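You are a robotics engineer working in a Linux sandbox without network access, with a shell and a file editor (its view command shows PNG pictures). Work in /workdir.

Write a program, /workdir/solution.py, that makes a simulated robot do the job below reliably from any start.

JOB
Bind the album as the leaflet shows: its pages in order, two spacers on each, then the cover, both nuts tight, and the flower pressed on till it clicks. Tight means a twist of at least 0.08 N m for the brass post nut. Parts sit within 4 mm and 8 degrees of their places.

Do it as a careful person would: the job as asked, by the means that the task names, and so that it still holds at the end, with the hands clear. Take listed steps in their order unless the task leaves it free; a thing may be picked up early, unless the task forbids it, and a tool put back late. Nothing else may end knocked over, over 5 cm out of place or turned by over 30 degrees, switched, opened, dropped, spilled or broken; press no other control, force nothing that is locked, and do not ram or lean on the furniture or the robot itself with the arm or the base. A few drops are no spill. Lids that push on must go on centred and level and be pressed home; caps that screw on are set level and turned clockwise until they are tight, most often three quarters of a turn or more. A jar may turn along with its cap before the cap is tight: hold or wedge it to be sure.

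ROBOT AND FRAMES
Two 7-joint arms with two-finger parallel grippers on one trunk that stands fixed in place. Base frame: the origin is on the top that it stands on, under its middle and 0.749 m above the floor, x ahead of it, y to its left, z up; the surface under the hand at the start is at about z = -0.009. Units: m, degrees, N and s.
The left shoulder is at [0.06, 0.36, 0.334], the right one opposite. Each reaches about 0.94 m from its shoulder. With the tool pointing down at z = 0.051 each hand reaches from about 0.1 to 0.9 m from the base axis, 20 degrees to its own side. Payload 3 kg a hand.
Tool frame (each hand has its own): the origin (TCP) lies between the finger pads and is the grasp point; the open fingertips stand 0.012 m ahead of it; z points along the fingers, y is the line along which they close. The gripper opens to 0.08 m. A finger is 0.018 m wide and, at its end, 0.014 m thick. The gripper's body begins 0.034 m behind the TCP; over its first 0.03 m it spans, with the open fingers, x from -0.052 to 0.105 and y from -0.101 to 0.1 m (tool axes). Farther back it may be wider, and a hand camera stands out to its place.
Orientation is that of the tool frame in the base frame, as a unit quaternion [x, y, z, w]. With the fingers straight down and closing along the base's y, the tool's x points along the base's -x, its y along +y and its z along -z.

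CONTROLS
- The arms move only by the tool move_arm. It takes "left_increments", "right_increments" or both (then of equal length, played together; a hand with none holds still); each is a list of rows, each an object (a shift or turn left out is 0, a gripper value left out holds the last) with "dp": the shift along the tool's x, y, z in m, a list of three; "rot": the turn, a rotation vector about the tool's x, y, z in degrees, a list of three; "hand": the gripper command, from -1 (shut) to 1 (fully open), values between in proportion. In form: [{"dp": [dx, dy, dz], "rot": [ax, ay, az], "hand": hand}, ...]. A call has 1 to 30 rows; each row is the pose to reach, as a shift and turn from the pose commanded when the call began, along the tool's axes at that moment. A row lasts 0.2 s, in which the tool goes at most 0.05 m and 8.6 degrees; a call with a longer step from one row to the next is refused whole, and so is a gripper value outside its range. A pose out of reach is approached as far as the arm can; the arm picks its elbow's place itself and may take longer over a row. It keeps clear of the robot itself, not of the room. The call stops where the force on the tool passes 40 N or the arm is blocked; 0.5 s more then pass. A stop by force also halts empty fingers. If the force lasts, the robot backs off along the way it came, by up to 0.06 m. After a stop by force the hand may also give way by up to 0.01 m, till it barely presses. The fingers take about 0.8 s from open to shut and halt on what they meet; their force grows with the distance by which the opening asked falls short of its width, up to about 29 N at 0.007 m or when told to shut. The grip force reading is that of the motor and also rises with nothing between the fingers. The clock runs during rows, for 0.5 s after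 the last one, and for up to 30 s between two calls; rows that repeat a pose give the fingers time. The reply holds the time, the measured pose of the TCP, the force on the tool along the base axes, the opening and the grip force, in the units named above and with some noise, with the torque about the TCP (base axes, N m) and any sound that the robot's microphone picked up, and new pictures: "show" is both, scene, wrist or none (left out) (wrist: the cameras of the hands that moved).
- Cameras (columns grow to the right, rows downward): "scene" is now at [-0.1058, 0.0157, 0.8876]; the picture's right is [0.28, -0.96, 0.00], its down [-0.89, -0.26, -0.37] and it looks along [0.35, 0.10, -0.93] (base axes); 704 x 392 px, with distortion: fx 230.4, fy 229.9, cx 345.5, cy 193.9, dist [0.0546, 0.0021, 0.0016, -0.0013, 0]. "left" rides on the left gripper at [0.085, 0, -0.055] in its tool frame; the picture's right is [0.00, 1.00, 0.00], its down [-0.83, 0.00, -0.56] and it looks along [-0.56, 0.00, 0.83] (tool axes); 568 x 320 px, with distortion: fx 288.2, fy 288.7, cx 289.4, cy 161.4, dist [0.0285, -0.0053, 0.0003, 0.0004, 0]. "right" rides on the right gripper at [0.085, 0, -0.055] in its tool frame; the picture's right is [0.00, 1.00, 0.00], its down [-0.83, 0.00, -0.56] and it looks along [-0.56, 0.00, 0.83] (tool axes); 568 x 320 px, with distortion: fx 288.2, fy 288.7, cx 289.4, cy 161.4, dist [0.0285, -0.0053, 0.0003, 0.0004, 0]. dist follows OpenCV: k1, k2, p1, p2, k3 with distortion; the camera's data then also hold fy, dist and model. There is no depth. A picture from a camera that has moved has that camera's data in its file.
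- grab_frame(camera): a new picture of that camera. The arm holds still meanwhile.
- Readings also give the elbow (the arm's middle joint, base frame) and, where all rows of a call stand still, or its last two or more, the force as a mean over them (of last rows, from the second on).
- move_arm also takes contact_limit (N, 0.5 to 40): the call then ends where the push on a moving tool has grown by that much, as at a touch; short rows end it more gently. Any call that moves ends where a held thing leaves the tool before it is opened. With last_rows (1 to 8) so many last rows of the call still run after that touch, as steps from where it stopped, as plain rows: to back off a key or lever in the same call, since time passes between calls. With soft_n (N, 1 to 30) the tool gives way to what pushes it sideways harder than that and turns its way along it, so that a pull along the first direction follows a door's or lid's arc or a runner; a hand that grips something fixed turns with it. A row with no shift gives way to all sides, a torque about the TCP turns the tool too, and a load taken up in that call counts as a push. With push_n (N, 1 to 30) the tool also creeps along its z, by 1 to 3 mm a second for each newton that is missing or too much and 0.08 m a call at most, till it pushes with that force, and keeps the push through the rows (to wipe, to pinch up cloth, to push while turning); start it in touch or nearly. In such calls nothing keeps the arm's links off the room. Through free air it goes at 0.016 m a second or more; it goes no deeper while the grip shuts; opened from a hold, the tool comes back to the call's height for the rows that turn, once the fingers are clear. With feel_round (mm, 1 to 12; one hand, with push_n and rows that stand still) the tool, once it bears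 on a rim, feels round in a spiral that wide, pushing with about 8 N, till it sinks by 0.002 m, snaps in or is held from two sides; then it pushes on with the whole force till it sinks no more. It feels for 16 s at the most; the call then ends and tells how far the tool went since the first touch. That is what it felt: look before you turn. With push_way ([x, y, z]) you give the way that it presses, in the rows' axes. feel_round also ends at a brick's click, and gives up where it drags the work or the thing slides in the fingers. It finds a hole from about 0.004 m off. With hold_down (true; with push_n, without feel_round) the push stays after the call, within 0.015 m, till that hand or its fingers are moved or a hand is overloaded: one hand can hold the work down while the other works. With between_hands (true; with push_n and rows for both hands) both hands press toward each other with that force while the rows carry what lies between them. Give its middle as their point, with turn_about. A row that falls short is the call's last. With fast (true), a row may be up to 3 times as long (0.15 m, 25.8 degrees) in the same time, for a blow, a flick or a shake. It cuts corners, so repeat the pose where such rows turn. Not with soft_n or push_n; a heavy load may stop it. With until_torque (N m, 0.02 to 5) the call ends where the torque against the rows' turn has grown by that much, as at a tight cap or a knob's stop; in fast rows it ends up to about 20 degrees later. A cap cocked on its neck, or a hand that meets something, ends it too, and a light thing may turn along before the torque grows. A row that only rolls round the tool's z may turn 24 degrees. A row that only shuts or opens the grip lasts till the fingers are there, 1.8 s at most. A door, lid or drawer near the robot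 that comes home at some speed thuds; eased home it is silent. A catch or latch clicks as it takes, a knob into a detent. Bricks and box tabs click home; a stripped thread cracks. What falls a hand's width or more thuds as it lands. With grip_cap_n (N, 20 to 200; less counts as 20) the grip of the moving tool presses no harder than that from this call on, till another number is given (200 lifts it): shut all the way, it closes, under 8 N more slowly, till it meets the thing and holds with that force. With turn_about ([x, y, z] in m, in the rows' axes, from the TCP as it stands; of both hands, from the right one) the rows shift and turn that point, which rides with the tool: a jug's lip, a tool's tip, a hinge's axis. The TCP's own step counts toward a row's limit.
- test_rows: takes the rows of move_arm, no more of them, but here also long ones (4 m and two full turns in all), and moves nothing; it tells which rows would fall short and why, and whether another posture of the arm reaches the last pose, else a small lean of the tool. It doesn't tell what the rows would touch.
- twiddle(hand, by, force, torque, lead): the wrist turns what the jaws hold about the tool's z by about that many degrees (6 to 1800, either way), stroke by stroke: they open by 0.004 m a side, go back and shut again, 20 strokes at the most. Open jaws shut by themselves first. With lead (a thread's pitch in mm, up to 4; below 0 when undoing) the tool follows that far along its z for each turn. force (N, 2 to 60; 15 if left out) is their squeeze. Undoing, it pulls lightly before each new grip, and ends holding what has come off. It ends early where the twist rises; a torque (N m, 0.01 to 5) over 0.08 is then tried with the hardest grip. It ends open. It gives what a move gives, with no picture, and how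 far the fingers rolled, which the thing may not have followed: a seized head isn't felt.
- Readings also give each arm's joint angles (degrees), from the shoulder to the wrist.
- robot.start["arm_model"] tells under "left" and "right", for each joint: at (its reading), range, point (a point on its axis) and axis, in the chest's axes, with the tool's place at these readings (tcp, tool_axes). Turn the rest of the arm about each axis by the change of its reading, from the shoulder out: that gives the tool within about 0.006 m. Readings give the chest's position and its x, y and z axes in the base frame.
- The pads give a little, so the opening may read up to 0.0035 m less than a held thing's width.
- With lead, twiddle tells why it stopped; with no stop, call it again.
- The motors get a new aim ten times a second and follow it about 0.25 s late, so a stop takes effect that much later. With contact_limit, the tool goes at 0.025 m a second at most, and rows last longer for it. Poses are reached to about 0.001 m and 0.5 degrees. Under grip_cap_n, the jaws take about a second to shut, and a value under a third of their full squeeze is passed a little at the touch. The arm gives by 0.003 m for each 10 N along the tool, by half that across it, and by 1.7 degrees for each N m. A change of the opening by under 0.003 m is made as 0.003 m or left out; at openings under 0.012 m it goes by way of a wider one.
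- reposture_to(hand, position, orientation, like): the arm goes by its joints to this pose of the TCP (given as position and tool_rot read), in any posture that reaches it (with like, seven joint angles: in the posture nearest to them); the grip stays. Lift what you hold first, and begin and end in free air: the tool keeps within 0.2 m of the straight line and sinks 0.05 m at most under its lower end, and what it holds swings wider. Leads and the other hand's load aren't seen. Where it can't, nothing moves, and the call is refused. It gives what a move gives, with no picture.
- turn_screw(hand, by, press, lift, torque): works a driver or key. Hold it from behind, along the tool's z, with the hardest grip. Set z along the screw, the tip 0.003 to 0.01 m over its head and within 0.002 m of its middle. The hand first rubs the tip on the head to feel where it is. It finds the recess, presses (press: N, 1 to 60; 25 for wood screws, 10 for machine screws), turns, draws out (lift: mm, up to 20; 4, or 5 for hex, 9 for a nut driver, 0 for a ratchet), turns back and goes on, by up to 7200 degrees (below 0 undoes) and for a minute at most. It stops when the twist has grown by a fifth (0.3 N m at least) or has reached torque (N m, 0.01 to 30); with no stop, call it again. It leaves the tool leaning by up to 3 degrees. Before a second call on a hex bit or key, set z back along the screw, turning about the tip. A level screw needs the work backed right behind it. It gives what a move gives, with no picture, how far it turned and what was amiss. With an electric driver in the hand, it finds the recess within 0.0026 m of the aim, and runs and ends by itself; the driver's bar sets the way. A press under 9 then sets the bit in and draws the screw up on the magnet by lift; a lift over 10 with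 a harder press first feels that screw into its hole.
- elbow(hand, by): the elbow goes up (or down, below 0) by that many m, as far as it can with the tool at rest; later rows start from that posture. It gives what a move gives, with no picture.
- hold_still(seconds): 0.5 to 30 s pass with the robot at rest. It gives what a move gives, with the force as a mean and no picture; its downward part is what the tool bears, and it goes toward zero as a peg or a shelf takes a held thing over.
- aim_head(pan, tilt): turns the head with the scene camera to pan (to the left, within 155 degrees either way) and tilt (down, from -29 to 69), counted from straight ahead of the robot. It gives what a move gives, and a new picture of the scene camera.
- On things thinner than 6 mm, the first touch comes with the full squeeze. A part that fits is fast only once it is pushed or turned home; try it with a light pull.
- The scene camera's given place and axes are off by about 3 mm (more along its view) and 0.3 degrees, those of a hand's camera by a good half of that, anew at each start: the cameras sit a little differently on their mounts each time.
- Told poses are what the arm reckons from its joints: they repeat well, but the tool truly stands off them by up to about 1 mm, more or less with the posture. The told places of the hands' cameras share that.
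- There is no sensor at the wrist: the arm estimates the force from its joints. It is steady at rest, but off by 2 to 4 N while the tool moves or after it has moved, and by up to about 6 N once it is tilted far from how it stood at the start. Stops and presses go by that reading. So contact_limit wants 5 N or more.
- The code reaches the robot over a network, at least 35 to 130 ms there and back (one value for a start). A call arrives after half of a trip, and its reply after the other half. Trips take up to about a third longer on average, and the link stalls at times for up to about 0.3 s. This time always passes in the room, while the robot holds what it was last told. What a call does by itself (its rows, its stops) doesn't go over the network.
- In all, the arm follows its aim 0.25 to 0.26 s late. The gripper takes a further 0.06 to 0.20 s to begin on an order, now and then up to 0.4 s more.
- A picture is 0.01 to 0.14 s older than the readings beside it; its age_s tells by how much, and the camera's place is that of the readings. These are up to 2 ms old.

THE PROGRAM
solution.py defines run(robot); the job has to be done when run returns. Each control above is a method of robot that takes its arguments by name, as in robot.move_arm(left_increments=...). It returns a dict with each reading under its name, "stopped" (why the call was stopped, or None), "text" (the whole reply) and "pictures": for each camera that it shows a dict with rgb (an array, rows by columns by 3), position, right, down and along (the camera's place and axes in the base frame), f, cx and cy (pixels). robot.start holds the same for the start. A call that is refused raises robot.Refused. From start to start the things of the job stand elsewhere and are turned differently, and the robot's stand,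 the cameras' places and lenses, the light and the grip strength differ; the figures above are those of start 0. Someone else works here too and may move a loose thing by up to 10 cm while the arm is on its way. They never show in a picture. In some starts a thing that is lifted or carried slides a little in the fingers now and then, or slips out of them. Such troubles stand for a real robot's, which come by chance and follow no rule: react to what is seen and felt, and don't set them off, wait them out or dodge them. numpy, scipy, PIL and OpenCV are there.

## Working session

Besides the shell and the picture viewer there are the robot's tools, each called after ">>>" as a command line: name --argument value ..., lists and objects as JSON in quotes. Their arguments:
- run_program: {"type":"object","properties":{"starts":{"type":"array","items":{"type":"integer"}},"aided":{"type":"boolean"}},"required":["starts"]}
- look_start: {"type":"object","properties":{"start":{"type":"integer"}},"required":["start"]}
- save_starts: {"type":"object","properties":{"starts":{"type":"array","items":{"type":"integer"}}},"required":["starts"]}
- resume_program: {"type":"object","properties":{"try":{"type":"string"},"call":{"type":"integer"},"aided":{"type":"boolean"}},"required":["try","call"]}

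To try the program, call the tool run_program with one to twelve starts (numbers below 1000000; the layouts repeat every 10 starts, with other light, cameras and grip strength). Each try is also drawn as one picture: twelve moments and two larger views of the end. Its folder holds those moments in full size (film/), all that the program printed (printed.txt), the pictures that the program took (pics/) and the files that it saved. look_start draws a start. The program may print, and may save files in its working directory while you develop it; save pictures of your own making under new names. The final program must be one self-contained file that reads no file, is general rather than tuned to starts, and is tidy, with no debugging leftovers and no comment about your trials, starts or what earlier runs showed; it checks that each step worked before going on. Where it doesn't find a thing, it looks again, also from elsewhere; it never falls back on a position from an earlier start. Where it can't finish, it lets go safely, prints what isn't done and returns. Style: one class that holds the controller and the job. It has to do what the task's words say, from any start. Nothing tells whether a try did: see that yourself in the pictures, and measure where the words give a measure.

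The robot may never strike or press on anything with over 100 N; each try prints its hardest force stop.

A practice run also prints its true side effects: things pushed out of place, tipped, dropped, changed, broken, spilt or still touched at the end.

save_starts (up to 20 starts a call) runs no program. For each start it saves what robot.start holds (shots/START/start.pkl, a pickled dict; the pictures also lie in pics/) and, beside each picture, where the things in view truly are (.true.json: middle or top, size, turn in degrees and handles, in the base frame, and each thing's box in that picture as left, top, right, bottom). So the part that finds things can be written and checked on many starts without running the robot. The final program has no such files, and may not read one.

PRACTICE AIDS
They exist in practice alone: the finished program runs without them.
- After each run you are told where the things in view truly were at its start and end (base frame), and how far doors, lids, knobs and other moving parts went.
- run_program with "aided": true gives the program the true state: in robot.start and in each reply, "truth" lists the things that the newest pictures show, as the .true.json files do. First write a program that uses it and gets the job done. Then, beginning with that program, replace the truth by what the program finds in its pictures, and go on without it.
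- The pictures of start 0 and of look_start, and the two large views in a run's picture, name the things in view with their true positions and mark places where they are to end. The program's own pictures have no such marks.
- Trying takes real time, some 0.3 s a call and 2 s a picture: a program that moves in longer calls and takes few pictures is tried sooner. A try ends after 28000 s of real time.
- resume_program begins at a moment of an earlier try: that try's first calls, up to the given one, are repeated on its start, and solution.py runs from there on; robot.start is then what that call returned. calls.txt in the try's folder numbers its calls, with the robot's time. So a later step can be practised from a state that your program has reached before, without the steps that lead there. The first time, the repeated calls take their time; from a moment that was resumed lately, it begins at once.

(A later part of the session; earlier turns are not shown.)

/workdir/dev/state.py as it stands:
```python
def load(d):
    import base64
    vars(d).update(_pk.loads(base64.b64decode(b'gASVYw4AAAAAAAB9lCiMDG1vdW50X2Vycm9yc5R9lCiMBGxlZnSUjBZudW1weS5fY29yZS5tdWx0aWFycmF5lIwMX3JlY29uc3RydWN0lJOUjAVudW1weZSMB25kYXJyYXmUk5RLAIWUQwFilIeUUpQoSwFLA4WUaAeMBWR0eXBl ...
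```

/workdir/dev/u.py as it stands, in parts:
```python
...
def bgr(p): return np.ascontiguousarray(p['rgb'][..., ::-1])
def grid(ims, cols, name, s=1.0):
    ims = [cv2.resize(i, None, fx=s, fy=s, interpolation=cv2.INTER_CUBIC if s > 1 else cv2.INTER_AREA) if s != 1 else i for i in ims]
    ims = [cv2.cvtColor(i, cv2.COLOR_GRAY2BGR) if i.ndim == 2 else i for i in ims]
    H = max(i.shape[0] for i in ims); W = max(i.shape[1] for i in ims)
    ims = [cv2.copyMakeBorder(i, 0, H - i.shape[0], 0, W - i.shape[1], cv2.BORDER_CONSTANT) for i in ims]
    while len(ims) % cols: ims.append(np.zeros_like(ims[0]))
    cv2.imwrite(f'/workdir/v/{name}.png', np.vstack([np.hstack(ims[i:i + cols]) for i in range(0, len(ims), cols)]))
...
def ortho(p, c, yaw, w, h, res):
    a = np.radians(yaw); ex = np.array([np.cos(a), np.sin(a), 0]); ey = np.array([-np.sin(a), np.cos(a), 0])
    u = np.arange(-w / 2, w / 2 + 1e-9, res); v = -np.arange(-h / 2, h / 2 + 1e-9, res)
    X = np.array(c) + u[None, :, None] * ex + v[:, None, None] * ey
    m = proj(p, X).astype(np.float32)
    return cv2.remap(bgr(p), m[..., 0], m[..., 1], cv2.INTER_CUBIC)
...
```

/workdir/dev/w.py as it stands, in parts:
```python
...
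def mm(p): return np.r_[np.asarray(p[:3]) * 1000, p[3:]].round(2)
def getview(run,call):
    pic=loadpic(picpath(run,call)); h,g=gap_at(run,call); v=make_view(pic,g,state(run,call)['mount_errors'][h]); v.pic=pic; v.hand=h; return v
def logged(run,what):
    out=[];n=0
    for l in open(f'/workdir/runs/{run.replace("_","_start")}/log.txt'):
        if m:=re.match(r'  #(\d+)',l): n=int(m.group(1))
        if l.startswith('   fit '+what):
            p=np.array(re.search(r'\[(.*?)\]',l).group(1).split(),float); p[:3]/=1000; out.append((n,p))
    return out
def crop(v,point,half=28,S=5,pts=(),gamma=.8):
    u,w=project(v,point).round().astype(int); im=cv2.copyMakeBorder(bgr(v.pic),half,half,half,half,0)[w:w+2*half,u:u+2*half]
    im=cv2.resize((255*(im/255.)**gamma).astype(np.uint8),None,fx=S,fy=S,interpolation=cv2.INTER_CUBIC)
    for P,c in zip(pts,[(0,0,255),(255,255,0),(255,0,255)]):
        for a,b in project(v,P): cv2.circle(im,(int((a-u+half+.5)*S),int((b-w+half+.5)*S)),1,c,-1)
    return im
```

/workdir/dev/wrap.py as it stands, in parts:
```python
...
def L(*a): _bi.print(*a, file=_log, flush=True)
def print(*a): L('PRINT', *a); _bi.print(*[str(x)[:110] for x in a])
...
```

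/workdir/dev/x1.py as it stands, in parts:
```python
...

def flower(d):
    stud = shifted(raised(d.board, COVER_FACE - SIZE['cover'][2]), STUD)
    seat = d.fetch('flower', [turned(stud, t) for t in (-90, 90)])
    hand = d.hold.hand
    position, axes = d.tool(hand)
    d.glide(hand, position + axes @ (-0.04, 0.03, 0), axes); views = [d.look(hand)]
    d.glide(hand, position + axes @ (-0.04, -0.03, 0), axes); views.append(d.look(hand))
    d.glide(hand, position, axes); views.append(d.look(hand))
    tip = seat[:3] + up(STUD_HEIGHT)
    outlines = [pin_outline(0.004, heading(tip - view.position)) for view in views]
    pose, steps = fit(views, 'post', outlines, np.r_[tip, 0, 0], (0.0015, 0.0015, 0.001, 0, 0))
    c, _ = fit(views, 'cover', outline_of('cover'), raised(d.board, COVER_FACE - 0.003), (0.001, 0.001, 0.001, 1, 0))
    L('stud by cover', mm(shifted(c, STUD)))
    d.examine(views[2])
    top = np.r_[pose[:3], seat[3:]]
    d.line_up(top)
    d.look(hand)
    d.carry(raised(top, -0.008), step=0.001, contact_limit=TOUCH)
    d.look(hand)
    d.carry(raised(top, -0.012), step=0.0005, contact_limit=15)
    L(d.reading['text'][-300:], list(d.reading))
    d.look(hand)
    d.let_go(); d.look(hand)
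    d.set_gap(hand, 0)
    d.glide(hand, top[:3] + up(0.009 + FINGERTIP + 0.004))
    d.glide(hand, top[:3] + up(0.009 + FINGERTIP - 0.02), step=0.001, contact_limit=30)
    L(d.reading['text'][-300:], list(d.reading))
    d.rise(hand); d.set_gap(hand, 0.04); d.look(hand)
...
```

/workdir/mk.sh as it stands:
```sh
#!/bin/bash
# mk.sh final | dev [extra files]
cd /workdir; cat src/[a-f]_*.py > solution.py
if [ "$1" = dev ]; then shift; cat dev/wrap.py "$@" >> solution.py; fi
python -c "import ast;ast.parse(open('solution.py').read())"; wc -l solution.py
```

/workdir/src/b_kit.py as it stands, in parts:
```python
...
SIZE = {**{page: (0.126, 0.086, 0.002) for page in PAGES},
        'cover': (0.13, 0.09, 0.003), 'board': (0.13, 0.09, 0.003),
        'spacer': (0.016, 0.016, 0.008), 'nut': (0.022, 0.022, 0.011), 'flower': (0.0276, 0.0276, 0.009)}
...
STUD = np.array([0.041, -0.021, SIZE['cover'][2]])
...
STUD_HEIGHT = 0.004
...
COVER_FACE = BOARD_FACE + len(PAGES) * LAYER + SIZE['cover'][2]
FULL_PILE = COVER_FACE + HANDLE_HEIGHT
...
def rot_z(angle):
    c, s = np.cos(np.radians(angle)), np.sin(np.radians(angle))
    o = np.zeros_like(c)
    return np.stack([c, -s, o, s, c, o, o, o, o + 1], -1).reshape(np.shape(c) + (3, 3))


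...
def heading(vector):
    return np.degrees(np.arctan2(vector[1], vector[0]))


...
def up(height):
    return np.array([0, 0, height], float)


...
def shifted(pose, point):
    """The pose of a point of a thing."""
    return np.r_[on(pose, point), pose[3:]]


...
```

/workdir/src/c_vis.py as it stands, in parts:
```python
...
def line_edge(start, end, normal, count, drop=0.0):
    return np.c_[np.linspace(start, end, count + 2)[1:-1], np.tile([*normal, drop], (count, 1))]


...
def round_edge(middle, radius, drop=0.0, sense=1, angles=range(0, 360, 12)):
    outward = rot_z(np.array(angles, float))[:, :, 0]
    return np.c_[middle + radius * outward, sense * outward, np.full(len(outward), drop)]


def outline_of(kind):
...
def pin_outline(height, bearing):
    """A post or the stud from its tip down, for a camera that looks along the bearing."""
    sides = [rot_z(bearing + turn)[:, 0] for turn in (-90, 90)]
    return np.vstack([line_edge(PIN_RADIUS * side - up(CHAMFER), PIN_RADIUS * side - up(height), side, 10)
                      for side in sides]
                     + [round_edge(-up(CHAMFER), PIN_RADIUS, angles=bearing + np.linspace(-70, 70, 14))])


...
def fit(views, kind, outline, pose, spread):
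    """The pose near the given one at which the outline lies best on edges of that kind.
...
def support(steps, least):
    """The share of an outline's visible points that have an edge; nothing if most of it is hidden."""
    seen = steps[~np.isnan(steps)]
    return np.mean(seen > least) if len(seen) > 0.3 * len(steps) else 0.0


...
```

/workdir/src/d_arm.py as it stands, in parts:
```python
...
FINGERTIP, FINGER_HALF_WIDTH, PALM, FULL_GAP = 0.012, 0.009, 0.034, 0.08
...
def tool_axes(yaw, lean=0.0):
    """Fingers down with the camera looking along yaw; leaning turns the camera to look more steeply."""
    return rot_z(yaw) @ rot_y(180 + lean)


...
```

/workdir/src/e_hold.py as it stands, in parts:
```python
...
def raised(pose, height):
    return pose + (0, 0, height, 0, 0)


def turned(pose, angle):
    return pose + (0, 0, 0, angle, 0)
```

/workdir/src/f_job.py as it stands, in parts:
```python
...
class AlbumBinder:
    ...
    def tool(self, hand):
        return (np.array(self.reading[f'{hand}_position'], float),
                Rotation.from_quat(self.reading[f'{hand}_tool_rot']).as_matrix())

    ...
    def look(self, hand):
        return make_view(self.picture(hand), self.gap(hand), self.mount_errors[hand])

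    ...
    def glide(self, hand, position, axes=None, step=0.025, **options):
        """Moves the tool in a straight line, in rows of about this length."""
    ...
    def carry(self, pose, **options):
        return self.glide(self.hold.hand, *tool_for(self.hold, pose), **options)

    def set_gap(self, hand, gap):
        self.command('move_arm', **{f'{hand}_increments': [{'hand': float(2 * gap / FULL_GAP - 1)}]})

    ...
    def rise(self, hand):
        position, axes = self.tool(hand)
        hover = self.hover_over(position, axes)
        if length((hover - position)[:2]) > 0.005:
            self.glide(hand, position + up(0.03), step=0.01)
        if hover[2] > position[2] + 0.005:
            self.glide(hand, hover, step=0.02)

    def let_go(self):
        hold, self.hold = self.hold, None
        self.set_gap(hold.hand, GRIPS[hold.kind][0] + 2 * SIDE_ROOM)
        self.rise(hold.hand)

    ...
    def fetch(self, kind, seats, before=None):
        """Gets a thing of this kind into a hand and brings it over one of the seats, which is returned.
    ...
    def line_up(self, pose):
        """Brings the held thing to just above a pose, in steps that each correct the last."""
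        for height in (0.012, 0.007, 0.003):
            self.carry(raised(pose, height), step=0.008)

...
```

View /workdir/v/a.png

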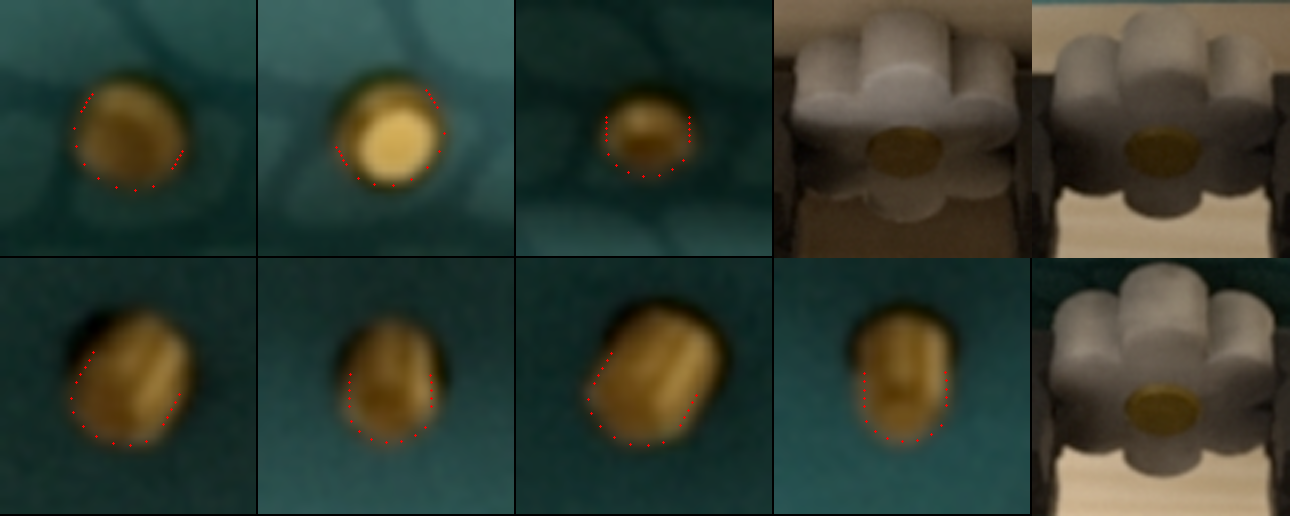

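```bash
cd /workdir/dev && W=150 ../lg 012_21 81 88 | grep "grab\|fit"; cat > w3.py <<'E'
from w import *
V=[getview('012_21',n) for n in (85,87,92)]
p0=np.array([.3757,-.5163,-.0083,0,0])
for r in (.0040,.0043,.0046):
    p,s=fit(V,'yellow',round_edge(up(.009),r),p0,(.001,.001,.001,0,0)); print('heart',r,mm(p),np.nanmean(s))
p,s=fit(V,'flower',outline_of('flower'),p0,(.001,.001,.001,3,0)); print('petals',mm(p),np.nanmean(s))
for v in V:
    print(mm(fit([v],'yellow',round_edge(up(.009),.0044),p0,(.001,.001,0,0,0))[0]),mm(fit([v],'flower',outline_of('flower'),p0,(.001,.001,0,3,0))[0]))
for n in (92,97,99,101,105,107,109):
    v=getview('012_21',n); p=np.r_[v.tcp-up(.0134),0,0]
    q,s=fit([v],'yellow',round_edge(up(.009),.0044),p,(.001,.001,0,0,0)); print(n,((q-p)[:3]@v.tool_axes*1000).round(2),np.nanmedian(s),support(s,.1))
V=[getview('012_21',n) for n in (30,32,37)]
p0=np.array([.176,-.168,-.0081,0,0])
p,s=fit(V,'nut',outline_of('nut'),p0,(.001,.001,.001,0,0)); print('nut',mm(p),np.nanmean(s))
for v in V: print(mm(fit([v],'nut',outline_of('nut'),p0,(.001,.001,0,0,0))[0]))
E
python w3.py; grep -A0 "cl.*7.*STOP\|contact_limit': 7.*STOP" ../runs/010_start21/log.txt | sed 's/.*move_arm \(left\|right\).* t [0-9.]* \(\[[^]]*\]\) F \(\[[^]]*\]\).*gap \([0-9.]*\).*/\1 \2 \3 \4/' | head -60
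```

```text
 #85 grab_frame right
 fit flower [ 375.45 -516.38 -9.69 -0.63 0. ] d [ 0.45 -0.94 0. -0.63 0. ] sup 1.00 vis 1.00 med 0.91
 #87 grab_frame right
 fit flower [ 375.73 -515.98 -9.69 1.02 0. ] d [0.28 0.4 0. 1.65 0. ] sup 0.93 vis 1.00 med 0.89
heart 0.004 [ 372.76 -516.02   -6.7     0.      0.  ] 0.59031135
heart 0.0043 [ 372.92 -516.05   -6.82    0.      0.  ] 0.5235259
heart 0.0046 [ 373.34 -516.02   -7.14    0.      0.  ] 0.42891726
petals [ 374.78 -516.05   -8.52    1.08    0.  ] 0.721906
[ 373.65 -516.12   -8.3     0.      0.  ] [ 374.69 -516.22   -8.3     0.81    0.  ]
[ 374.14 -515.87   -8.3     0.      0.  ] [ 374.37 -516.     -8.3     0.78    0.  ]
[ 375.14 -516.22   -8.3     0.      0.  ] [ 375.27 -516.29   -8.3     1.45    0.  ]
92 [ 1.03 -0.11  0.  ] 0.22790009 1.0
97 [ 1.13 -0.01  0.  ] 0.30463552 1.0
99 [ 1.16 -0.01  0.  ] 0.34251103 1.0
101 [1.14 0.01 0.  ] 0.38380376 1.0
105 [ 1.13 -0.06  0.  ] 0.4625917 1.0
107 [ 1.15 -0.01  0.  ] 0.46254092 1.0
109 [-1.53 -0.09 -0.  ] 0.564253 1.0
nut [ 176.01 -167.31   -8.52    0.      0.  ] 0.5225042
[ 175.91 -167.     -8.1     0.      0.  ]
[ 176.06 -166.89   -8.1     0.      0.  ]
[ 176.54 -166.66   -8.1     0.      0.  ]
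left [519.  242.8   5.9] [0.2, -0.6, 1.4] 0.0338
--
left [ 277.3 -197.3    4. ] [0.9, -0.1, 0.7] 0.0255
--
left [251.5  50.4   3.8] [-0.3, -0.1, 0.4] 0.0266
--
left [382.3  80.1   6. ] [0.5, -1.5, 1.0] 0.0376
--
left [ 447.2 -110.2    3.9] [0.3, -0.8, 0.2] 0.0258
--
right [ 367.8 -482.6    3.9] [1.6, -2.2, 0.8] 0.0262
--
right [ 451.2 -403.1    6.1] [-0.3, -0.5, 0.9] 0.0384
--
right [ 370.6 -161.8    3.9] [1.9, -0.4, 2.6] 0.0262
--
right [373.3 -14.6  76.7] [0.9, -1.2, 3.3] 0.0148
--
left [ 206.2 -224.9    5.7] [1.1, -0.1, -0.7] 0.0258
--
left [ 174.6 -166.5    7.6] [0.2, -1.5, -0.5] 0.0148
--
left [ 175.4 -166.     4. ] [-0.2, -0.9, 0.0] 0.0258
--
right [303.3 290.    6.2] [0.4, -1.1, 2.4] 0.0369
--
right [ 210.6 -520.8    6.7] [0.6, -3.8, 1.7] 0.0262
--
right [ 375.4 -518.2    8.4] [1.2, -2.7, 0.4] 0.0148
--
right [ 374.9 -518.5    3.9] [0.2, -0.3, 2.0] 0.0258
--
right [373.  -16.3  73.5] [0.8, -0.9, 1.8] 0.0148
--
right [ 245.5 -415.2    6.7] [-0.2, -2.8, 0.2] 0.0258
--
right [ 400.1 -466.8    8.6] [0.8, -2.7, 1.7] 0.0148
--
right [ 400.5 -467.     3.9] [-0.8, -0.6, 1.3] 0.0258
--
right [321.6 -11.3  74.3] [0.3, -0.7, 2.2] 0.0148
--
right [322.7 -10.2  74.3] [0.1, 0.3, 1.0] 0.0148
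--
right [321.1 -10.5  74.2] [1.5, -0.7, 2.3] 0.0148
--
right [320.4 -11.4  73.9] [-0.5, -0.4, 2.0] 0.0148
--
left [245.  -21.8   6. ] [0.5, -1.0, 0.1] 0.0334
--
right [ 208.4 -472.     6.7] [0.1, -4.6, 2.1] 0.0258
--
right [ 375.5 -516.5    8.8] [-0.4, -4.4, 0.9] 0.0144
--
right [ 375.2 -515.9    3.8] [0.2, -1.6, 2.1] 0.0266
--
right [374.  -12.4  76.6] [-0.2, -2.1, 1.5] 0.0144
--
right [375.4 -11.5  76.3] [-1.2, -1.1, 1.7] 0.0144
--
```

```bash
cd /workdir/dev && cat > w4.py <<'E'
from w import *
def po(height,bearing,R,r0,c):
    sides=[rot_z(bearing+t)[:,0] for t in (-90,90)]
    return np.vstack([line_edge(R*s-up(c),R*s-up(height),s,10) for s in sides]+[round_edge(up(0),r0,angles=bearing+np.linspace(-45,45,8))])
for run,ns,tip in (('011_21',(17,19),[372.16,-15.29,60]),('012_21',(42,44),[320.37,-12.67,60]),('011_21',(17,19,23,25),[320.4,-12,60])):
    V=[getview(run,n) for n in ns]; tip=np.array(tip)/1000
    for R,r0 in ((.0022,.0015),(.0024,.0015),(.0025,.0015),(.0027,.0015),(.0025,.001),(.0025,.002)):
        p,s=fit(V,'post',[po(.006,heading(tip-v.position),R,r0,.002) for v in V],np.r_[tip,0,0],(.001,.001,.001,0,0))
        s=s.reshape(len(V),-1); print(run,R,r0,mm(p)[:3],'%.3f %.3f'%(np.nanmean(s[:,:20]),np.nanmean(s[:,20:])))
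ims=[]
for n in (23,25):
    v=getview('011_21',n); ims.append(crop(v,tip-up(.003),22,8,[p[:3]+po(.006,heading(tip-v.position),.0025,.002,.002)[::2,:3]]))
v=getview('010_21',630)
for t in ([372.2,-15.3,60],[320.4,-12,60]): ims.append(crop(v,np.array(t)/1000,22,8))
grid(ims,4,'a')
E
OMP_NUM_THREADS=1 python w4.py; W=170 ../lg 010_21 243 256 | head -30
```

```text
011_21 0.0022 0.0015 [372.19 -14.95  60.82] 0.947 0.675
011_21 0.0024 0.0015 [372.14 -15.22  60.65] 0.996 0.692
011_21 0.0025 0.0015 [372.1  -15.34  60.61] 0.995 0.695
011_21 0.0027 0.0015 [372.11 -15.36  60.71] 0.980 0.694
011_21 0.0025 0.001 [372.13 -15.23  61.35] 0.958 0.674
011_21 0.0025 0.002 [372.12 -15.39  59.97] 1.027 0.705
012_21 0.0022 0.0015 [320.43 -12.46  61.81] 0.812 0.740
012_21 0.0024 0.0015 [320.38 -12.78  61.43] 0.906 0.747
012_21 0.0025 0.0015 [320.36 -12.88  61.3 ] 0.935 0.748
012_21 0.0027 0.0015 [320.34 -12.99  61.18] 0.962 0.749
012_21 0.0025 0.001 [320.36 -12.79  62.08] 0.914 0.727
012_21 0.0025 0.002 [320.34 -12.92  60.58] 0.950 0.756
011_21 0.0022 0.0015 [320.17 -11.91  61.14] 0.948 0.804
011_21 0.0024 0.0015 [320.18 -11.94  61.15] 1.027 0.803
011_21 0.0025 0.0015 [320.17 -12.    61.11] 1.046 0.803
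011_21 0.0027 0.0015 [320.18 -12.05  61.06] 1.046 0.804
011_21 0.0025 0.001 [320.16 -12.04  61.57] 1.031 0.786
011_21 0.0025 0.002 [320.18 -11.97  60.56] 1.065 0.811
 #243 grab_frame right
EXAMINE [call 243 t 366.2 cpu 76]
 fit spacer [ -1.1 -0.04 -13.9 0. 0. ] d [-0.27 0.3 0. 0. 0. ] sup 1.00 vis 0.47 med 1.34
 examine -> 0.00040516856459020984
MEASURE_POSTS [call 243 t 366.2 cpu 76]
 fit post [347.55 -12.84 59.59 -92.16 0. ] d [ 1.76 3.07 -0.19 1.79 0. ] sup 1.00 vis 1.00 med 0.40
THREAD [ 373.53 -13.82 22.59 -118.96 0. ] [call 243 t 366.2 cpu 76]
 #244 right {n: 3, dp: [3.2, 0.0, 19.9]} t 367.6 [373.1 -15.2 85.4] F [0.2, -1.1, 1.5] T -0.13 gap 0.0148 q [ 43 15 4 144 -3 22 -191] 
 #245 right {n: 1, dp: [0.3, -0.3, 4.9]} t 368.4 [373.2 -14.2 81. ] F [0.0, -1.5, 0.7] T -0.07 gap 0.0148 q [ 44 16 4 144 -3 21 -191] 
 #246 right {n: 1, dp: [-0.6, 0.1, 4.5]} t 369.2 [373.6 -15.1 77.4] F [0.0, -2.1, 3.4] T 0.04 gap 0.0148 q [ 43 16 4 143 -2 21 -192] 
 #247 right {cl: 7, n: 10, dp: [0.0, -0.6, 9.9]} t 370.9 [373.3 -14.6 76.7] F [0.9, -1.2, 3.3] T -0.12 gap 0.0148 q [ 43 16 4 143 -3 21 -192] STOP stopped in row 5 the fo
 #248 right {n: 1, dp: [-0.1, -0.1, -12.0]} t 371.9 [372.6 -16.1 87.7] F [-0.5, 0.4, 0.6] T -0.17 gap 0.0148 q [ 42 14 5 144 -2 22 -192] 
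 #249 right {n: 1, dp: [-0.3, -0.2, 2.2]} t 372.7 [372.9 -15.7 85.6] F [0.7, -1.0, 2.0] T -0.14 gap 0.0148 q [ 43 15 4 144 -3 22 -191] 
 #250 right {n: 1, dp: [-0.8, -0.3, 5.1]} t 373.5 [372.1 -15.9 80.7] F [0.5, -0.1, 2.5] T -0.19 gap 0.0148 q [ 43 15 4 144 -4 21 -191] 
 #251 right {n: 1, dp: [-0.2, 0.3, 4.2]} t 374.4 [372.3 -16. 76.2] F [0.9, -2.0, 2.1] T -0.12 gap 0.0148 q [ 43 16 4 144 -4 20 -190] 
 #252 right {cl: 7, n: 9, dp: [-0.2, 0.1, 8.7]} t 376.8 [372.6 -16.2 68.1] F [0.5, -0.8, 2.4] T -0.02 gap 0.0148 q [ 43 17 4 144 -4 19 -190] 
 #253 right {cl: 14, n: 8, dp: [-0.1, -0.0, 31.6]} t 377.9 [372.6 -16.3 67.1] F [0.7, -1.1, 2.4] T -0.17 gap 0.0148 q [ 42 18 4 144 -4 19 -190] STOP stopped in row 3 the 
LET_GO [call 253 t 377.9 cpu 76]
 #254 right {n: 1, hand: -0.4} t 378.9 [372.4 -16.8 67.7] F [0.7, 0.0, 0.1] T -0.28 gap 0.0258 q [ 42 18 5 144 -4 19 -191] 
 #255 right {n: 2, dp: [-0.1, -0.1, -37.6]} t 379.9 [372.2 -16.8 105. ] F [1.9, -0.5, 0.6] T -0.31 gap 0.0258 q [ 41 11 7 144 -2 25 -192] 
 #256 grab_frame right
 fit spacer [ 373.25 -14.33 22.59 -118.96 0. ] d [-0.28 -0.51 0. -0. 0. ] sup 0.87 vis 1.00 med 0.54
 judge spacer 0.83
ADD_SPACER [-52. -26. 0.] [call 256 t 379.9 cpu 76]
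PICK left spacer turn 0 lean -15 [ 203.2 -225.1 -9.69 285. 0. ] cost 0.02 [call 256 t 379.9 cpu 82]
```

View /workdir/v/a.png

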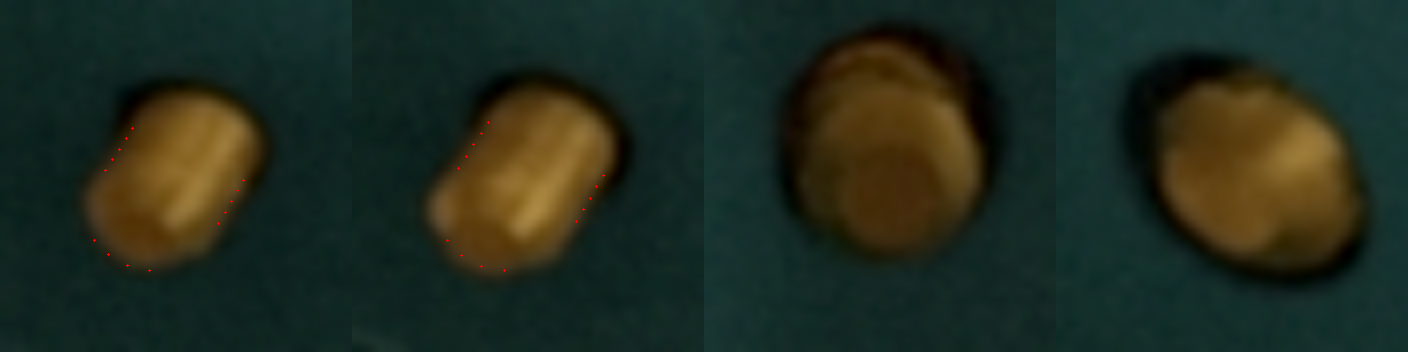

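```bash
cd /workdir && python - <<'E'
s=open('dev/x1.py').read()
s=s[:s.index('def flower')]+'''
def heart(d):
    hold = d.hold; view = d.look(hold.hand)
    turn = tool_axes(0, hold.lean) @ view.tool_axes.T
    local = SimpleNamespace(**{**vars(view), 'position': turn @ (view.position - view.tcp), 'axes': view.axes @ turn.T})
    hold.grip, _ = fit([local], 'yellow', round_edge(up(.009), .0043), hold.grip, (.001, .0005, 0, 0, 0))
def where(d):
    p, a = d.tool(d.hold.hand); return p + a @ tool_axes(0).T @ d.hold.grip[:3]
def flower(d):
    stud = shifted(raised(d.board, COVER_FACE - SIZE['cover'][2] + .001), STUD)
    seat = d.fetch('flower', [turned(stud, t) for t in (-90, 90)])
    hand = d.hold.hand
    position, axes = d.tool(hand)
    d.glide(hand, position + axes @ (-0.04, 0.03, 0), axes); views = [d.look(hand)]
    d.glide(hand, position + axes @ (-0.04, -0.03, 0), axes); views.append(d.look(hand))
    d.glide(hand, position, axes); views.append(d.look(hand))
    tip = seat[:3] + up(STUD_HEIGHT)
    outlines = [pin_outline(0.004, heading(tip - view.position)) for view in views]
    pose, steps = fit(views, 'post', outlines, np.r_[tip, 0, 0], (0.0015, 0.0015, 0.001, 0, 0))
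    heart(d)
    top = np.r_[pose[:2], tip[2], seat[3:]]
    for miss in ((2.5, 0), (0, 2.5), (-2.5, 0), (0, -2.5), (1.4, 0), (0, 1.4), (-1.4, 0), (0, -1.4), (0, 0)):
        aim = top + np.r_[miss, 0, 0, 0] / 1000
        d.line_up(aim); before = where(d)
        d.carry(raised(aim, -0.008), step=0.001, contact_limit=5.5)
        L('PECK', miss, ((before - top[:3]) * 1000).round(1), ((where(d) - top[:3]) * 1000).round(1), d.reading['stopped'][:18], d.reading[hand + '_force'])
        heart(d)
        if any(miss): d.glide(hand, d.tool(hand)[0] + up(.01), step=.003)
    d.carry(raised(top, -0.012), step=0.0005, contact_limit=14)
    heart(d)
    d.let_go(); d.look(hand)
    d.set_gap(hand, 0)
    d.glide(hand, top[:3] + up(0.009 + FINGERTIP + 0.004))
    d.glide(hand, top[:3] + up(0.009 + FINGERTIP - 0.02), step=0.001, contact_limit=30)
    d.rise(hand); d.set_gap(hand, 0.04); d.look(hand)
def experiment(d):
    load(d)
    d.pile = FULL_PILE; d.things = [t for t in d.things if t.kind != 'cover' and t.pose[0] > 0.2]; d.loose['cover'] = 0; d.table = d.board[2] = -0.0085
    for t in d.things: t.pose[2] = d.table
    flower(d)
'''
open('dev/x1.py','w').write(s)
E
./mk.sh dev dev/state.py dev/x1.py
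```

```text
1264 solution.py
```

>>> resume_program --try "011_start21" --call 669

```text
start 21: the program ran to its end; ended at 1153 s after 107 calls; force stops 0; side effects: none; picture: runs/013_start21/film.png
truly, at the start (base frame, m): pink album page middle [0.557, 0.224, -0.003], turned 154.0 degrees; yellow album page middle [0.369, 0.123, -0.003], turned -73.0 degrees; green album page middle [0.463, -0.444, -0.003], turned 105.0 degrees; brown spacer middle [0.493, -0.331, -0.005], turned -4.0 degrees; blue album page middle [0.283, 0.328, -0.003], turned -62.0 degrees; orange album page middle [0.2, -0.021, -0.003], turned -2.0 degrees; teal front cover middle [0.37, -0.267, -0.003], turned -116.0 degrees; brass post nut middle [0.242, -0.31, -0.003], turned 106.0 degrees; brass post nut middle [0.165, -0.1, -0.003], turned -136.0 degrees; white flower middle [0.272, -0.464, -0.004], turned -106.0 degrees; album leaflet middle [0.582, -0.095, 0.124], turned -97.0 degrees; teal back board middle [0.343, -0.066, 0.029], turned -94.0 degrees; brass corner cap middle [0.33, -0.625, -0.003], turned -94.0 degrees
truly, at the end (base frame, m): pink album page middle [0.343, -0.067, 0.005], turned -94.0 degrees; yellow album page middle [0.343, -0.067, 0.015], turned -93.0 degrees; green album page middle [0.342, -0.085, 0.026], turned -94.0 degrees; blue album page middle [0.344, -0.066, 0.036], turned -93.0 degrees; orange album page middle [0.344, -0.066, 0.046], turned -93.0 degrees; teal front cover middle [0.344, -0.066, 0.056], turned -93.0 degrees; brass post nut middle [0.242, -0.31, -0.003], turned 106.0 degrees; brass post nut middle [0.372, -0.016, 0.061], turned -130.0 degrees; white flower middle [0.317, -0.103, 0.061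], turned -97.0 degrees; teal back board middle [0.343, -0.066, 0.029], turned -94.0 degrees; album leaflet middle [0.587, -0.093, 0.124], turned -96.0 degrees
```

```bash
cd /workdir; grep "PECK\|fit yellow\|fit post\|ound\|lick" runs/013_start21/log.txt | cut -c1-330; tail -14 runs/013_start21/log.txt | cut -c1-260
```

```text
   fit post [ 317.27 -105.62   59.22    0.      0.  ] d [-2.13 -0.7   0.72  0.    0.  ] sup 1.00 vis 1.00 med 0.72
   fit yellow [ -0.49   0.02 -13.4   -0.02   0.  ] d [-0.26  0.18  0.    0.    0.  ] sup 1.00 vis 1.00 med 0.27
PECK (2.5, 0) [ 1.6 -0.6  2.2] [ 2.9  0.2 -3.3] stopped in row 10  [-2.3, -1.7, 3.2]
   fit yellow [ -0.42  -0.05 -13.4   -0.02   0.  ] d [ 0.07 -0.07  0.    0.    0.  ] sup 1.00 vis 1.00 med 0.25
PECK (0, 2.5) [-0.1  2.8  3.3] [ 0.2  2.6 -0.7] stopped in row 7 ( [-1.6, -3.3, 1.7]
   fit yellow [ -0.39  -0.02 -13.4   -0.02   0.  ] d [0.03 0.03 0.   0.   0.  ] sup 1.00 vis 1.00 med 0.24
PECK (-2.5, 0) [-1.9 -0.3  2.7] [-2.2  0.1 -0.7] stopped in row 7 ( [-2.0, -3.1, 2.0]
   fit yellow [ -0.63  -0.   -13.4   -0.02   0.  ] d [-0.24  0.02  0.    0.    0.  ] sup 1.00 vis 1.00 med 0.26
PECK (0, -2.5) [-0.1 -2.   2.7] [-0.1 -2.2 -0.8] stopped in row 6 ( [-0.9, -0.3, 2.8]
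   fit yellow [ -0.54   0.07 -13.4   -0.02   0.  ] d [0.08 0.07 0.   0.   0.  ] sup 1.00 vis 1.00 med 0.22
PECK (1.4, 0) [1.5 0.1 2.8] [ 1.   0.1 -0.6] stopped in row 7 ( [-1.8, -1.6, 1.8]
   fit yellow [ -0.43   0.06 -13.4   -0.02   0.  ] d [ 0.12 -0.    0.    0.    0.  ] sup 1.00 vis 1.00 med 0.25
PECK (0, 1.4) [0.  1.4 3.1] [-0.1  1.  -0.9] stopped in row 7 ( [-1.7, -1.9, 3.5]
   fit yellow [ -0.42   0.05 -13.4   -0.02   0.  ] d [ 0.01 -0.02  0.    0.    0.  ] sup 1.00 vis 1.00 med 0.24
PECK (-1.4, 0) [-1.9 -0.3  3.2] [-1.4 -0.  -0.8] stopped in row 7 ( [-1.2, -1.6, 2.6]
   fit yellow [ -0.57   0.1  -13.4   -0.02   0.  ] d [-0.15  0.05  0.    0.    0.  ] sup 1.00 vis 1.00 med 0.25
PECK (0, -1.4) [ 0.1 -1.5  3.1] [ 0.3 -1.7 -0.8] stopped in row 8 ( [-2.4, -1.5, 2.3]
   fit yellow [ -0.42   0.03 -13.4   -0.02   0.  ] d [ 0.15 -0.07  0.    0.    0.  ] sup 1.00 vis 1.00 med 0.23
PECK (0, 0) [-0.4  0.4  2.4] [ 0.7  0.1 -0.4] stopped in row 7 ( [1.8, -1.2, 3.1]
   fit yellow [ -0.45   0.02 -13.4   -0.02   0.  ] d [-0.03 -0.01  0.    0.    0.  ] sup 1.00 vis 1.00 med 0.26
   fit yellow [ -0.13   0.02 -13.4   -0.02   0.  ] d [0.32 0.   0.   0.   0.  ] sup 0.80 vis 1.00 med 0.30
  #97 move_arm right {'contact_limit': 14, 'n': 24, 'dp': [0.7, -0.2, 11.6], 'rot': [-0.2, 0.0, -0.2]} t 1142.4 [ 317.9 -105.    67.9] F [0.7, -1.2, 1.7] T -0.22 gap 0.0239 q [ 27   8  15 162 -10  11  56] TEXT stopped in row 19 (right hand): the force on the t
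  #98 grab_frame right
   fit yellow [ -0.13   0.02 -13.4   -0.02   0.  ] d [0.32 0.   0.   0.   0.  ] sup 0.80 vis 1.00 med 0.30
LET_GO [call 98 t 1142.4 cpu 3]
  #99 move_arm right {'n': 1, 'hand': -0.1} t 1143.6 [ 316.8 -105.3   67.7] F [0.5, -0.7, 0.4] T -0.2 gap 0.035 q [ 28   8  15 162 -10  10  56]  
  #100 move_arm right {'n': 2, 'dp': [-0.1, 0.1, -38.8], 'rot': [0.0, 0.0, 0.0]} t 1144.6 [ 316.8 -105.8  106.4] F [-1.2, -1.5, 1.2] T -0.27 gap 0.035 q [ 26  -2  20 163   2  18  47]  
  #101 grab_frame right
  #102 move_arm right {'n': 1, 'hand': -1.0} t 1145.9 [ 317.1 -105.7  106.3] F [-1.1, -1.5, 1.3] T -0.28 gap 0.0 q [ 26  -2  20 163   2  18  47]  
  #103 move_arm right {'n': 1, 'dp': [-0.1, -0.0, 22.8], 'rot': [0.0, 0.0, 0.0]} t 1146.7 [ 318.  -105.3   83.4] F [-0.6, -1.4, 1.9] T -0.19 gap 0.0 q [ 25   4  18 162  -5  14  52]  
  #104 move_arm right {'contact_limit': 30, 'n': 24, 'dp': [0.7, -0.5, 23.9], 'rot': [0.0, 0.0, 0.0]} t 1151.0 [ 318.2 -104.6   77.8] F [-0.2, 0.5, 6.6] T -0.12 gap 0.0 q [ 25   5  18 162  -7  12  54] TEXT stopped in row 19 (right hand): the force on the tool 
  #105 move_arm right {'n': 2, 'dp': [-0.1, 0.2, -28.7], 'rot': [0.0, 0.0, 0.0]} t 1152.1 [ 316.8 -106.1  104.9] F [-0.1, -1.6, -0.1] T -0.23 gap 0.0 q [ 24  -1  21 164   2  17  47]  
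  #106 move_arm right {'n': 1, 'hand': 0.0} t 1153.3 [ 316.8 -106.1  104.9] F [-0.1, -1.5, 0.0] T -0.22 gap 0.0399 q [ 24  -1  21 163   2  18  47]  
  #107 grab_frame right
END 1153.3 2.823457899
```

```bash
cd /workdir && sed -i 's/    for miss in ((2.5, 0).*/    for miss in ((0, 0),):/; s/step=0.0005, contact_limit=14/step=0.0005, contact_limit=10/' dev/x1.py && ./mk.sh dev dev/state.py dev/x1.py
```

```text
1264 solution.py
```

>>> resume_program --try "011_start21" --call 669

```text
start 21: the program ran to its end; ended at 1104 s after 60 calls; force stops 0; side effects: none; picture: runs/014_start21/film.png
truly, at the start (base frame, m): pink album page middle [0.557, 0.224, -0.003], turned 154.0 degrees; yellow album page middle [0.369, 0.123, -0.003], turned -73.0 degrees; green album page middle [0.463, -0.444, -0.003], turned 105.0 degrees; brown spacer middle [0.493, -0.331, -0.005], turned -4.0 degrees; blue album page middle [0.283, 0.328, -0.003], turned -62.0 degrees; orange album page middle [0.2, -0.021, -0.003], turned -2.0 degrees; teal front cover middle [0.37, -0.267, -0.003], turned -116.0 degrees; brass post nut middle [0.242, -0.31, -0.003], turned 106.0 degrees; brass post nut middle [0.165, -0.1, -0.003], turned -136.0 degrees; white flower middle [0.272, -0.464, -0.004], turned -106.0 degrees; album leaflet middle [0.582, -0.095, 0.124], turned -97.0 degrees; teal back board middle [0.343, -0.066, 0.029], turned -94.0 degrees; brass corner cap middle [0.33, -0.625, -0.003], turned -94.0 degrees
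truly, at the end (base frame, m): pink album page middle [0.343, -0.067, 0.005], turned -94.0 degrees; yellow album page middle [0.343, -0.067, 0.015], turned -93.0 degrees; green album page middle [0.342, -0.085, 0.026], turned -94.0 degrees; blue album page middle [0.344, -0.066, 0.036], turned -93.0 degrees; orange album page middle [0.344, -0.066, 0.046], turned -93.0 degrees; teal front cover middle [0.342, -0.066, 0.056], turned -94.0 degrees; brass post nut middle [0.242, -0.31, -0.003], turned 106.0 degrees; brass post nut middle [0.372, -0.016, 0.061], turned -130.0 degrees; white flower middle [0.319, -0.105, 0.059], turned -109.0 degrees; teal back board middle [0.343, -0.066, 0.029], turned -94.0 degrees; album leaflet middle [0.587, -0.093, 0.124], turned -96.0 degrees
```

```bash
cd /workdir; tail -24 runs/014_start21/log.txt | sed 's/the commanded pose now lies on the rows.*got//; s/the force on the tool changed by as much as was asked//' | cut -c1-330;  grep -c -i "click" runs/014_start21/log.txt
```

```text
   fit post [ 317.81 -105.96   58.      0.      0.  ] d [-1.58 -1.04 -0.5   0.    0.  ] sup 1.00 vis 1.00 med 0.72
  #44 grab_frame right
   fit yellow [ -0.35   0.08 -13.6    0.17   0.  ] d [-0.25  0.21  0.   -0.    0.  ] sup 1.00 vis 1.00 med 0.24
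  #45 move_arm right {'n': 3, 'dp': [1.5, -0.9, 23.1], 'rot': [0.0, 0.1, 0.1]} t 1085.9 [ 317.5 -106.    83.9] F [-0.3, -2.0, 0.1] T -0.07 gap 0.0239 q [ 22   4  21 163  -6  14  53]  
  #46 move_arm right {'n': 1, 'dp': [-0.7, -0.0, 4.8], 'rot': [0.0, -0.0, 0.1]} t 1086.7 [ 318.4 -106.1   79.1] F [-0.4, -2.9, 1.3] T -0.17 gap 0.0239 q [ 22   5  20 162  -8  13  54]  
  #47 move_arm right {'n': 1, 'dp': [0.2, 0.0, 4.0], 'rot': [0.0, -0.0, 0.1]} t 1087.5 [ 318.3 -106.1   75.2] F [-1.7, -3.5, 1.7] T -0.15 gap 0.0239 q [ 22   6  20 162  -9  13  55]  
  #48 move_arm right {'contact_limit': 5.5, 'n': 12, 'dp': [0.1, 0.0, 11.1], 'rot': [-0.1, -0.3, -0.2]} t 1090.3 [ 318.6 -105.4   68. ] F [-2.0, -1.7, 1.3] T -0.33 gap 0.0239 q [ 24   8  17 162 -13  11  58] TEXT heard: snap | stopped in row 11 (right hand): ; the commanded pose now lies on the row's line, as far along as the too
PECK (0, 0) [ 0.1 -0.1  3.1] [ 0.5  0.7 -4.1] stopped in row 11  [-2.0, -1.7, 1.3]
  #49 grab_frame right
   fit yellow [ -0.36   0.01 -13.6    0.17   0.  ] d [-0.01 -0.07  0.    0.    0.  ] sup 1.00 vis 1.00 med 0.23
  #50 move_arm right {'contact_limit': 10, 'n': 16, 'dp': [0.4, -0.6, 7.9], 'rot': [0.0, 0.2, -0.2]} t 1092.9 [ 318.3 -105.2   67.1] F [-1.4, -0.9, 3.8] T -0.27 gap 0.0239 q [ 24   8  17 162 -13  11  58] TEXT stopped in row 9 (right hand): ; the commanded pose now lies on the row's line, as far along as the tool got STOP stopped
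  #51 grab_frame right
   fit yellow [ -0.48  -0.03 -13.6    0.17   0.  ] d [-0.11 -0.04  0.    0.    0.  ] sup 1.00 vis 1.00 med 0.22
LET_GO [call 51 t 1092.9 cpu 2]
  #52 move_arm right {'n': 1, 'hand': -0.1} t 1094.0 [ 318.  -105.3   66.6] F [-0.3, -0.4, 1.0] T -0.29 gap 0.035 q [ 24   8  17 162 -13  11  58]  
  #53 move_arm right {'n': 2, 'dp': [-0.1, 0.1, -39.9], 'rot': [0.0, 0.0, 0.0]} t 1095.0 [ 317.7 -105.2  106.4] F [-0.5, -3.0, -0.4] T -0.23 gap 0.035 q [ 22  -2  24 163   2  18  47]  
  #54 grab_frame right
  #55 move_arm right {'n': 1, 'hand': -1.0} t 1096.4 [ 317.9 -105.4  106.4] F [-0.3, -3.1, -0.3] T -0.25 gap 0.0 q [ 22  -1  24 163   2  18  48]  
  #56 move_arm right {'n': 1, 'dp': [0.1, -0.6, 22.9], 'rot': [0.0, 0.0, 0.0]} t 1097.2 [ 318.4 -106.1   83.6] F [-0.2, -1.9, -0.7] T -0.27 gap 0.0 q [ 21   4  22 162  -7  14  53]  
  #57 move_arm right {'contact_limit': 30, 'n': 25, 'dp': [0.6, 0.0, 24.1], 'rot': [0.0, 0.0, 0.0]} t 1102.0 [ 318.1 -104.9   74.5] F [-1.1, -2.5, 6.7] T -0.21 gap 0.0 q [ 22   6  20 162 -11  12  56] TEXT stopped in row 21 (right hand): ; the commanded pose now lies on the row's line, as far along as the tool got STOP stopped in
  #58 move_arm right {'n': 2, 'dp': [-0.2, 0.1, -32.0], 'rot': [0.0, 0.0, 0.0]} t 1103.0 [ 317.7 -105.3  105.2] F [-1.4, -1.7, 0.1] T -0.26 gap 0.0 q [ 20  -1  25 163   2  18  47]  
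  #59 move_arm right {'n': 1, 'hand': 0.0} t 1104.2 [ 317.9 -106.1  105.1] F [-1.2, -1.2, 0.6] T -0.3 gap 0.0399 q [ 20  -1  25 163   3  18  46]  
  #60 grab_frame right
END 1104.2 2.279906171
0
```

```bash
cd /workdir && cp runs/010_start21/state_603.pkl runs/014_start21/state_0.pkl; cat > dev/w5.py <<'E'
from w import *
from u import ortho
ims=[ortho(getview('014_21',n).pic,(.325,-.098,.063),-94,.07,.07,.0002) for n in (54,60)]
ims+=[cv2.resize(bgr(getview('014_21',n).pic)[145:320,190:380],None,fx=2,fy=2) for n in (49,51)]
grid([(255*(i/255)**.7).astype(np.uint8) for i in ims],4,'a')
E
cd dev; python w5.py; grep "fit flower" ../runs/014_start21/log.txt | cut -c1-110; ls ../v
```

```text
   fit flower [ 270.85 -464.     -8.5   -15.59    0.  ] d [ 1.52 -0.19 -0.    0.31  0.  ] sup 1.00 vis 1.00 me
   fit flower [ 272.59 -464.3    -8.5   -16.      0.  ] d [ 1.75 -0.3   0.   -0.4   0.  ] sup 1.00 vis 1.00 me
   fit flower [ -0.51   0.32 -16.62  -0.31   0.  ] d [-0.51  0.32  0.   -0.31  0.  ] sup 1.00 vis 0.57 med 0.6
   fit flower [ 374.48 -515.7    -8.5     0.57    0.  ] d [-0.52 -0.26 -0.    0.57  0.  ] sup 1.00 vis 1.00 me
   fit flower [ 374.73 -515.98   -8.5     2.36    0.  ] d [ 0.25 -0.28  0.    1.8   0.  ] sup 0.90 vis 1.00 me
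   fit flower [ -0.1   -0.13 -13.6    0.17   0.  ] d [-0.1  -0.13 -0.    0.17  0.  ] sup 0.93 vis 0.50 med 0.4
a.png
b.png
s0.png
s2.png
s4.png
s6.png
s8.png
```

View /workdir/v/a.png

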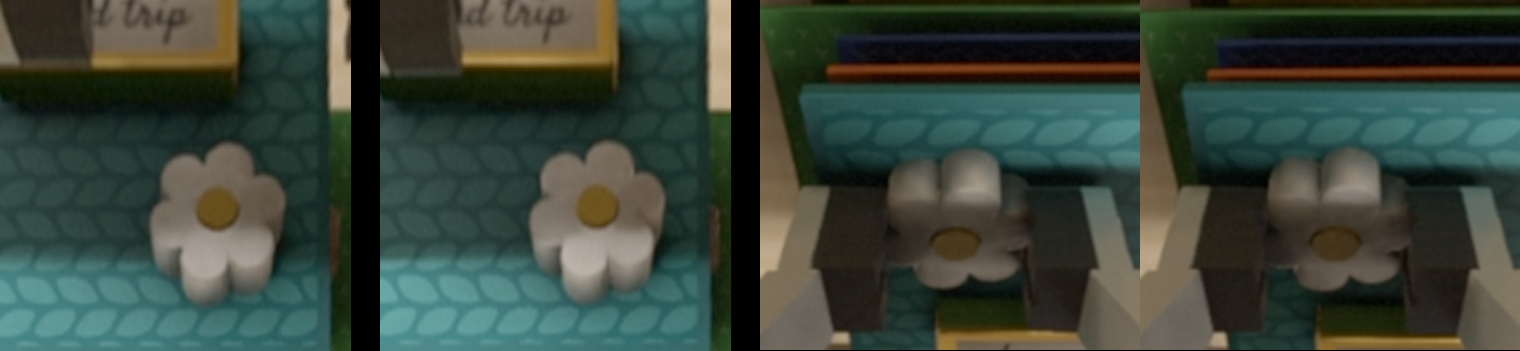

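```bash
cd /workdir && grep grab runs/014_start21/log.txt | tr -d '\n'; cat > dev/w5.py <<'E'
from w import *
ims=[cv2.resize(bgr(getview('014_21',n).pic)[165:320,200:370],None,fx=1.5,fy=1.5) for n in (35,39,41,43,44,49) if f'#{n} grab' in open('/workdir/runs/014_start21/log.txt').read()]
grid([(255*(i/255)**.7).astype(np.uint8) for i in ims],6,'a')
E
cd dev; python w5.py
```

```text
  #5 grab_frame right  #7 grab_frame right  #13 grab_frame right  #27 grab_frame right  #29 grab_frame right  #34 grab_frame right  #39 grab_frame right  #41 grab_frame right  #43 grab_frame right  #44 grab_frame right  #49 grab_frame right  #51 grab_frame right  #54 grab_frame right  #60 grab_frame right
```

View /workdir/v/a.png

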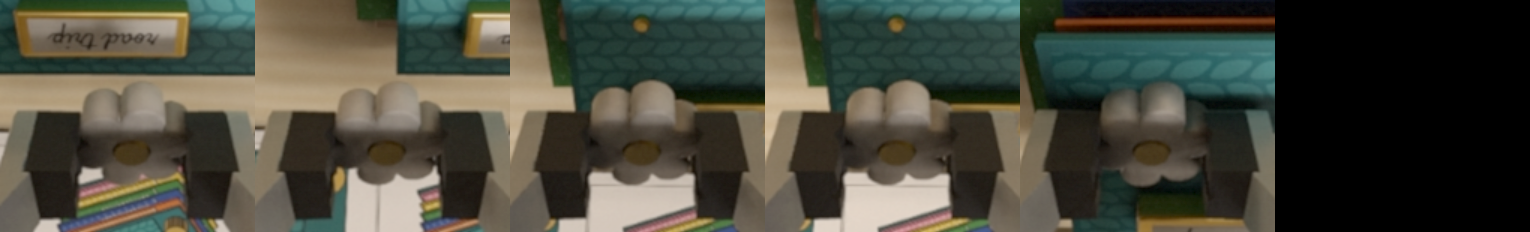

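```bash
cd /workdir/dev && cat > w6.py <<'E'
from w import *
ims=[];im2=[]
for n,p in logged('010_21','spacer'):
    v=getview('010_21',n)
    if abs(p[0])<.01 and v.tcp[2]>.08: ims.append(crop(v,v.tcp-up(.009),35,2,gamma=.6))
    elif p[2]>0 and p[0]>.1: im2.append(crop(v,p[:3]+up(.004),35,2,gamma=.6))
grid(ims+im2,10,'a')
E
python w6.py;  grep "contact_limit': 7.*STOP" ../runs/010_start25/log.txt | sed 's/.*move_arm \(left\|right\).* t [0-9.]* \(\[[^]]*\]\) F \(\[[^]]*\]\).*gap \([0-9.]*\).*/\1 \2 \3 \4/'; grep -n "SURVEY\|PRINT\|RECOVER" ../runs/010_start25/log.txt | cut -c1-250
```

```text
right [393.5 335.5   5.7] [-0.4, -0.1, 2.2] 0.0344
right [ 434.  -203.1    3.9] [0.0, 0.3, 1.0] 0.0262
left [459.8 -22.7   4.1] [-0.8, 0.1, 2.2] 0.0264
left [287.4  92.8   6.3] [-0.6, 1.2, 1.5] 0.0384
39:SURVEY cpu 46.3 table -0.006443933127259292 board [347.03 -46.11  -6.44 -90.35   0.  ] {'left': array([-0.78, -1.47,  1.18]), 'right': array([ 0.36,  0.06, -0.6 ])}
77:PRINT the pink page: the pink is no longer where it was
78:RECOVER [call 48 t 105.7 cpu 59]
113:SURVEY cpu 26.4 table -0.006443933127259292 board [347.26 -45.31  -6.28 -90.3    0.  ] {'left': array([-0.82, -1.48,  1.18]), 'right': array([ 0.34,  0.05, -0.6 ])}
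298:PRINT the yellow page: the yellow slipped out of the fingers
299:RECOVER [call 179 t 307.7 cpu 98]
334:SURVEY cpu 24.1 table -0.006443933127259292 board [347.59 -46.05  -6.27 -90.63   0.  ] {'left': array([-0.79, -1.49,  1.16]), 'right': array([ 0.7 ,  0.12, -0.89])}
352:PRINT the yellow page: no yellow is within reach
353:RECOVER [call 213 t 349.7 cpu 122]
390:SURVEY cpu 24.0 table -0.006443933127259292 board [347.59 -46.05  -6.27 -90.63   0.  ] {'left': array([-0.77, -1.46,  1.14]), 'right': array([ 0.7 ,  0.11, -0.9 ])}
408:PRINT the yellow page: no yellow is within reach
409:PRINT Not done: the yellow page
```

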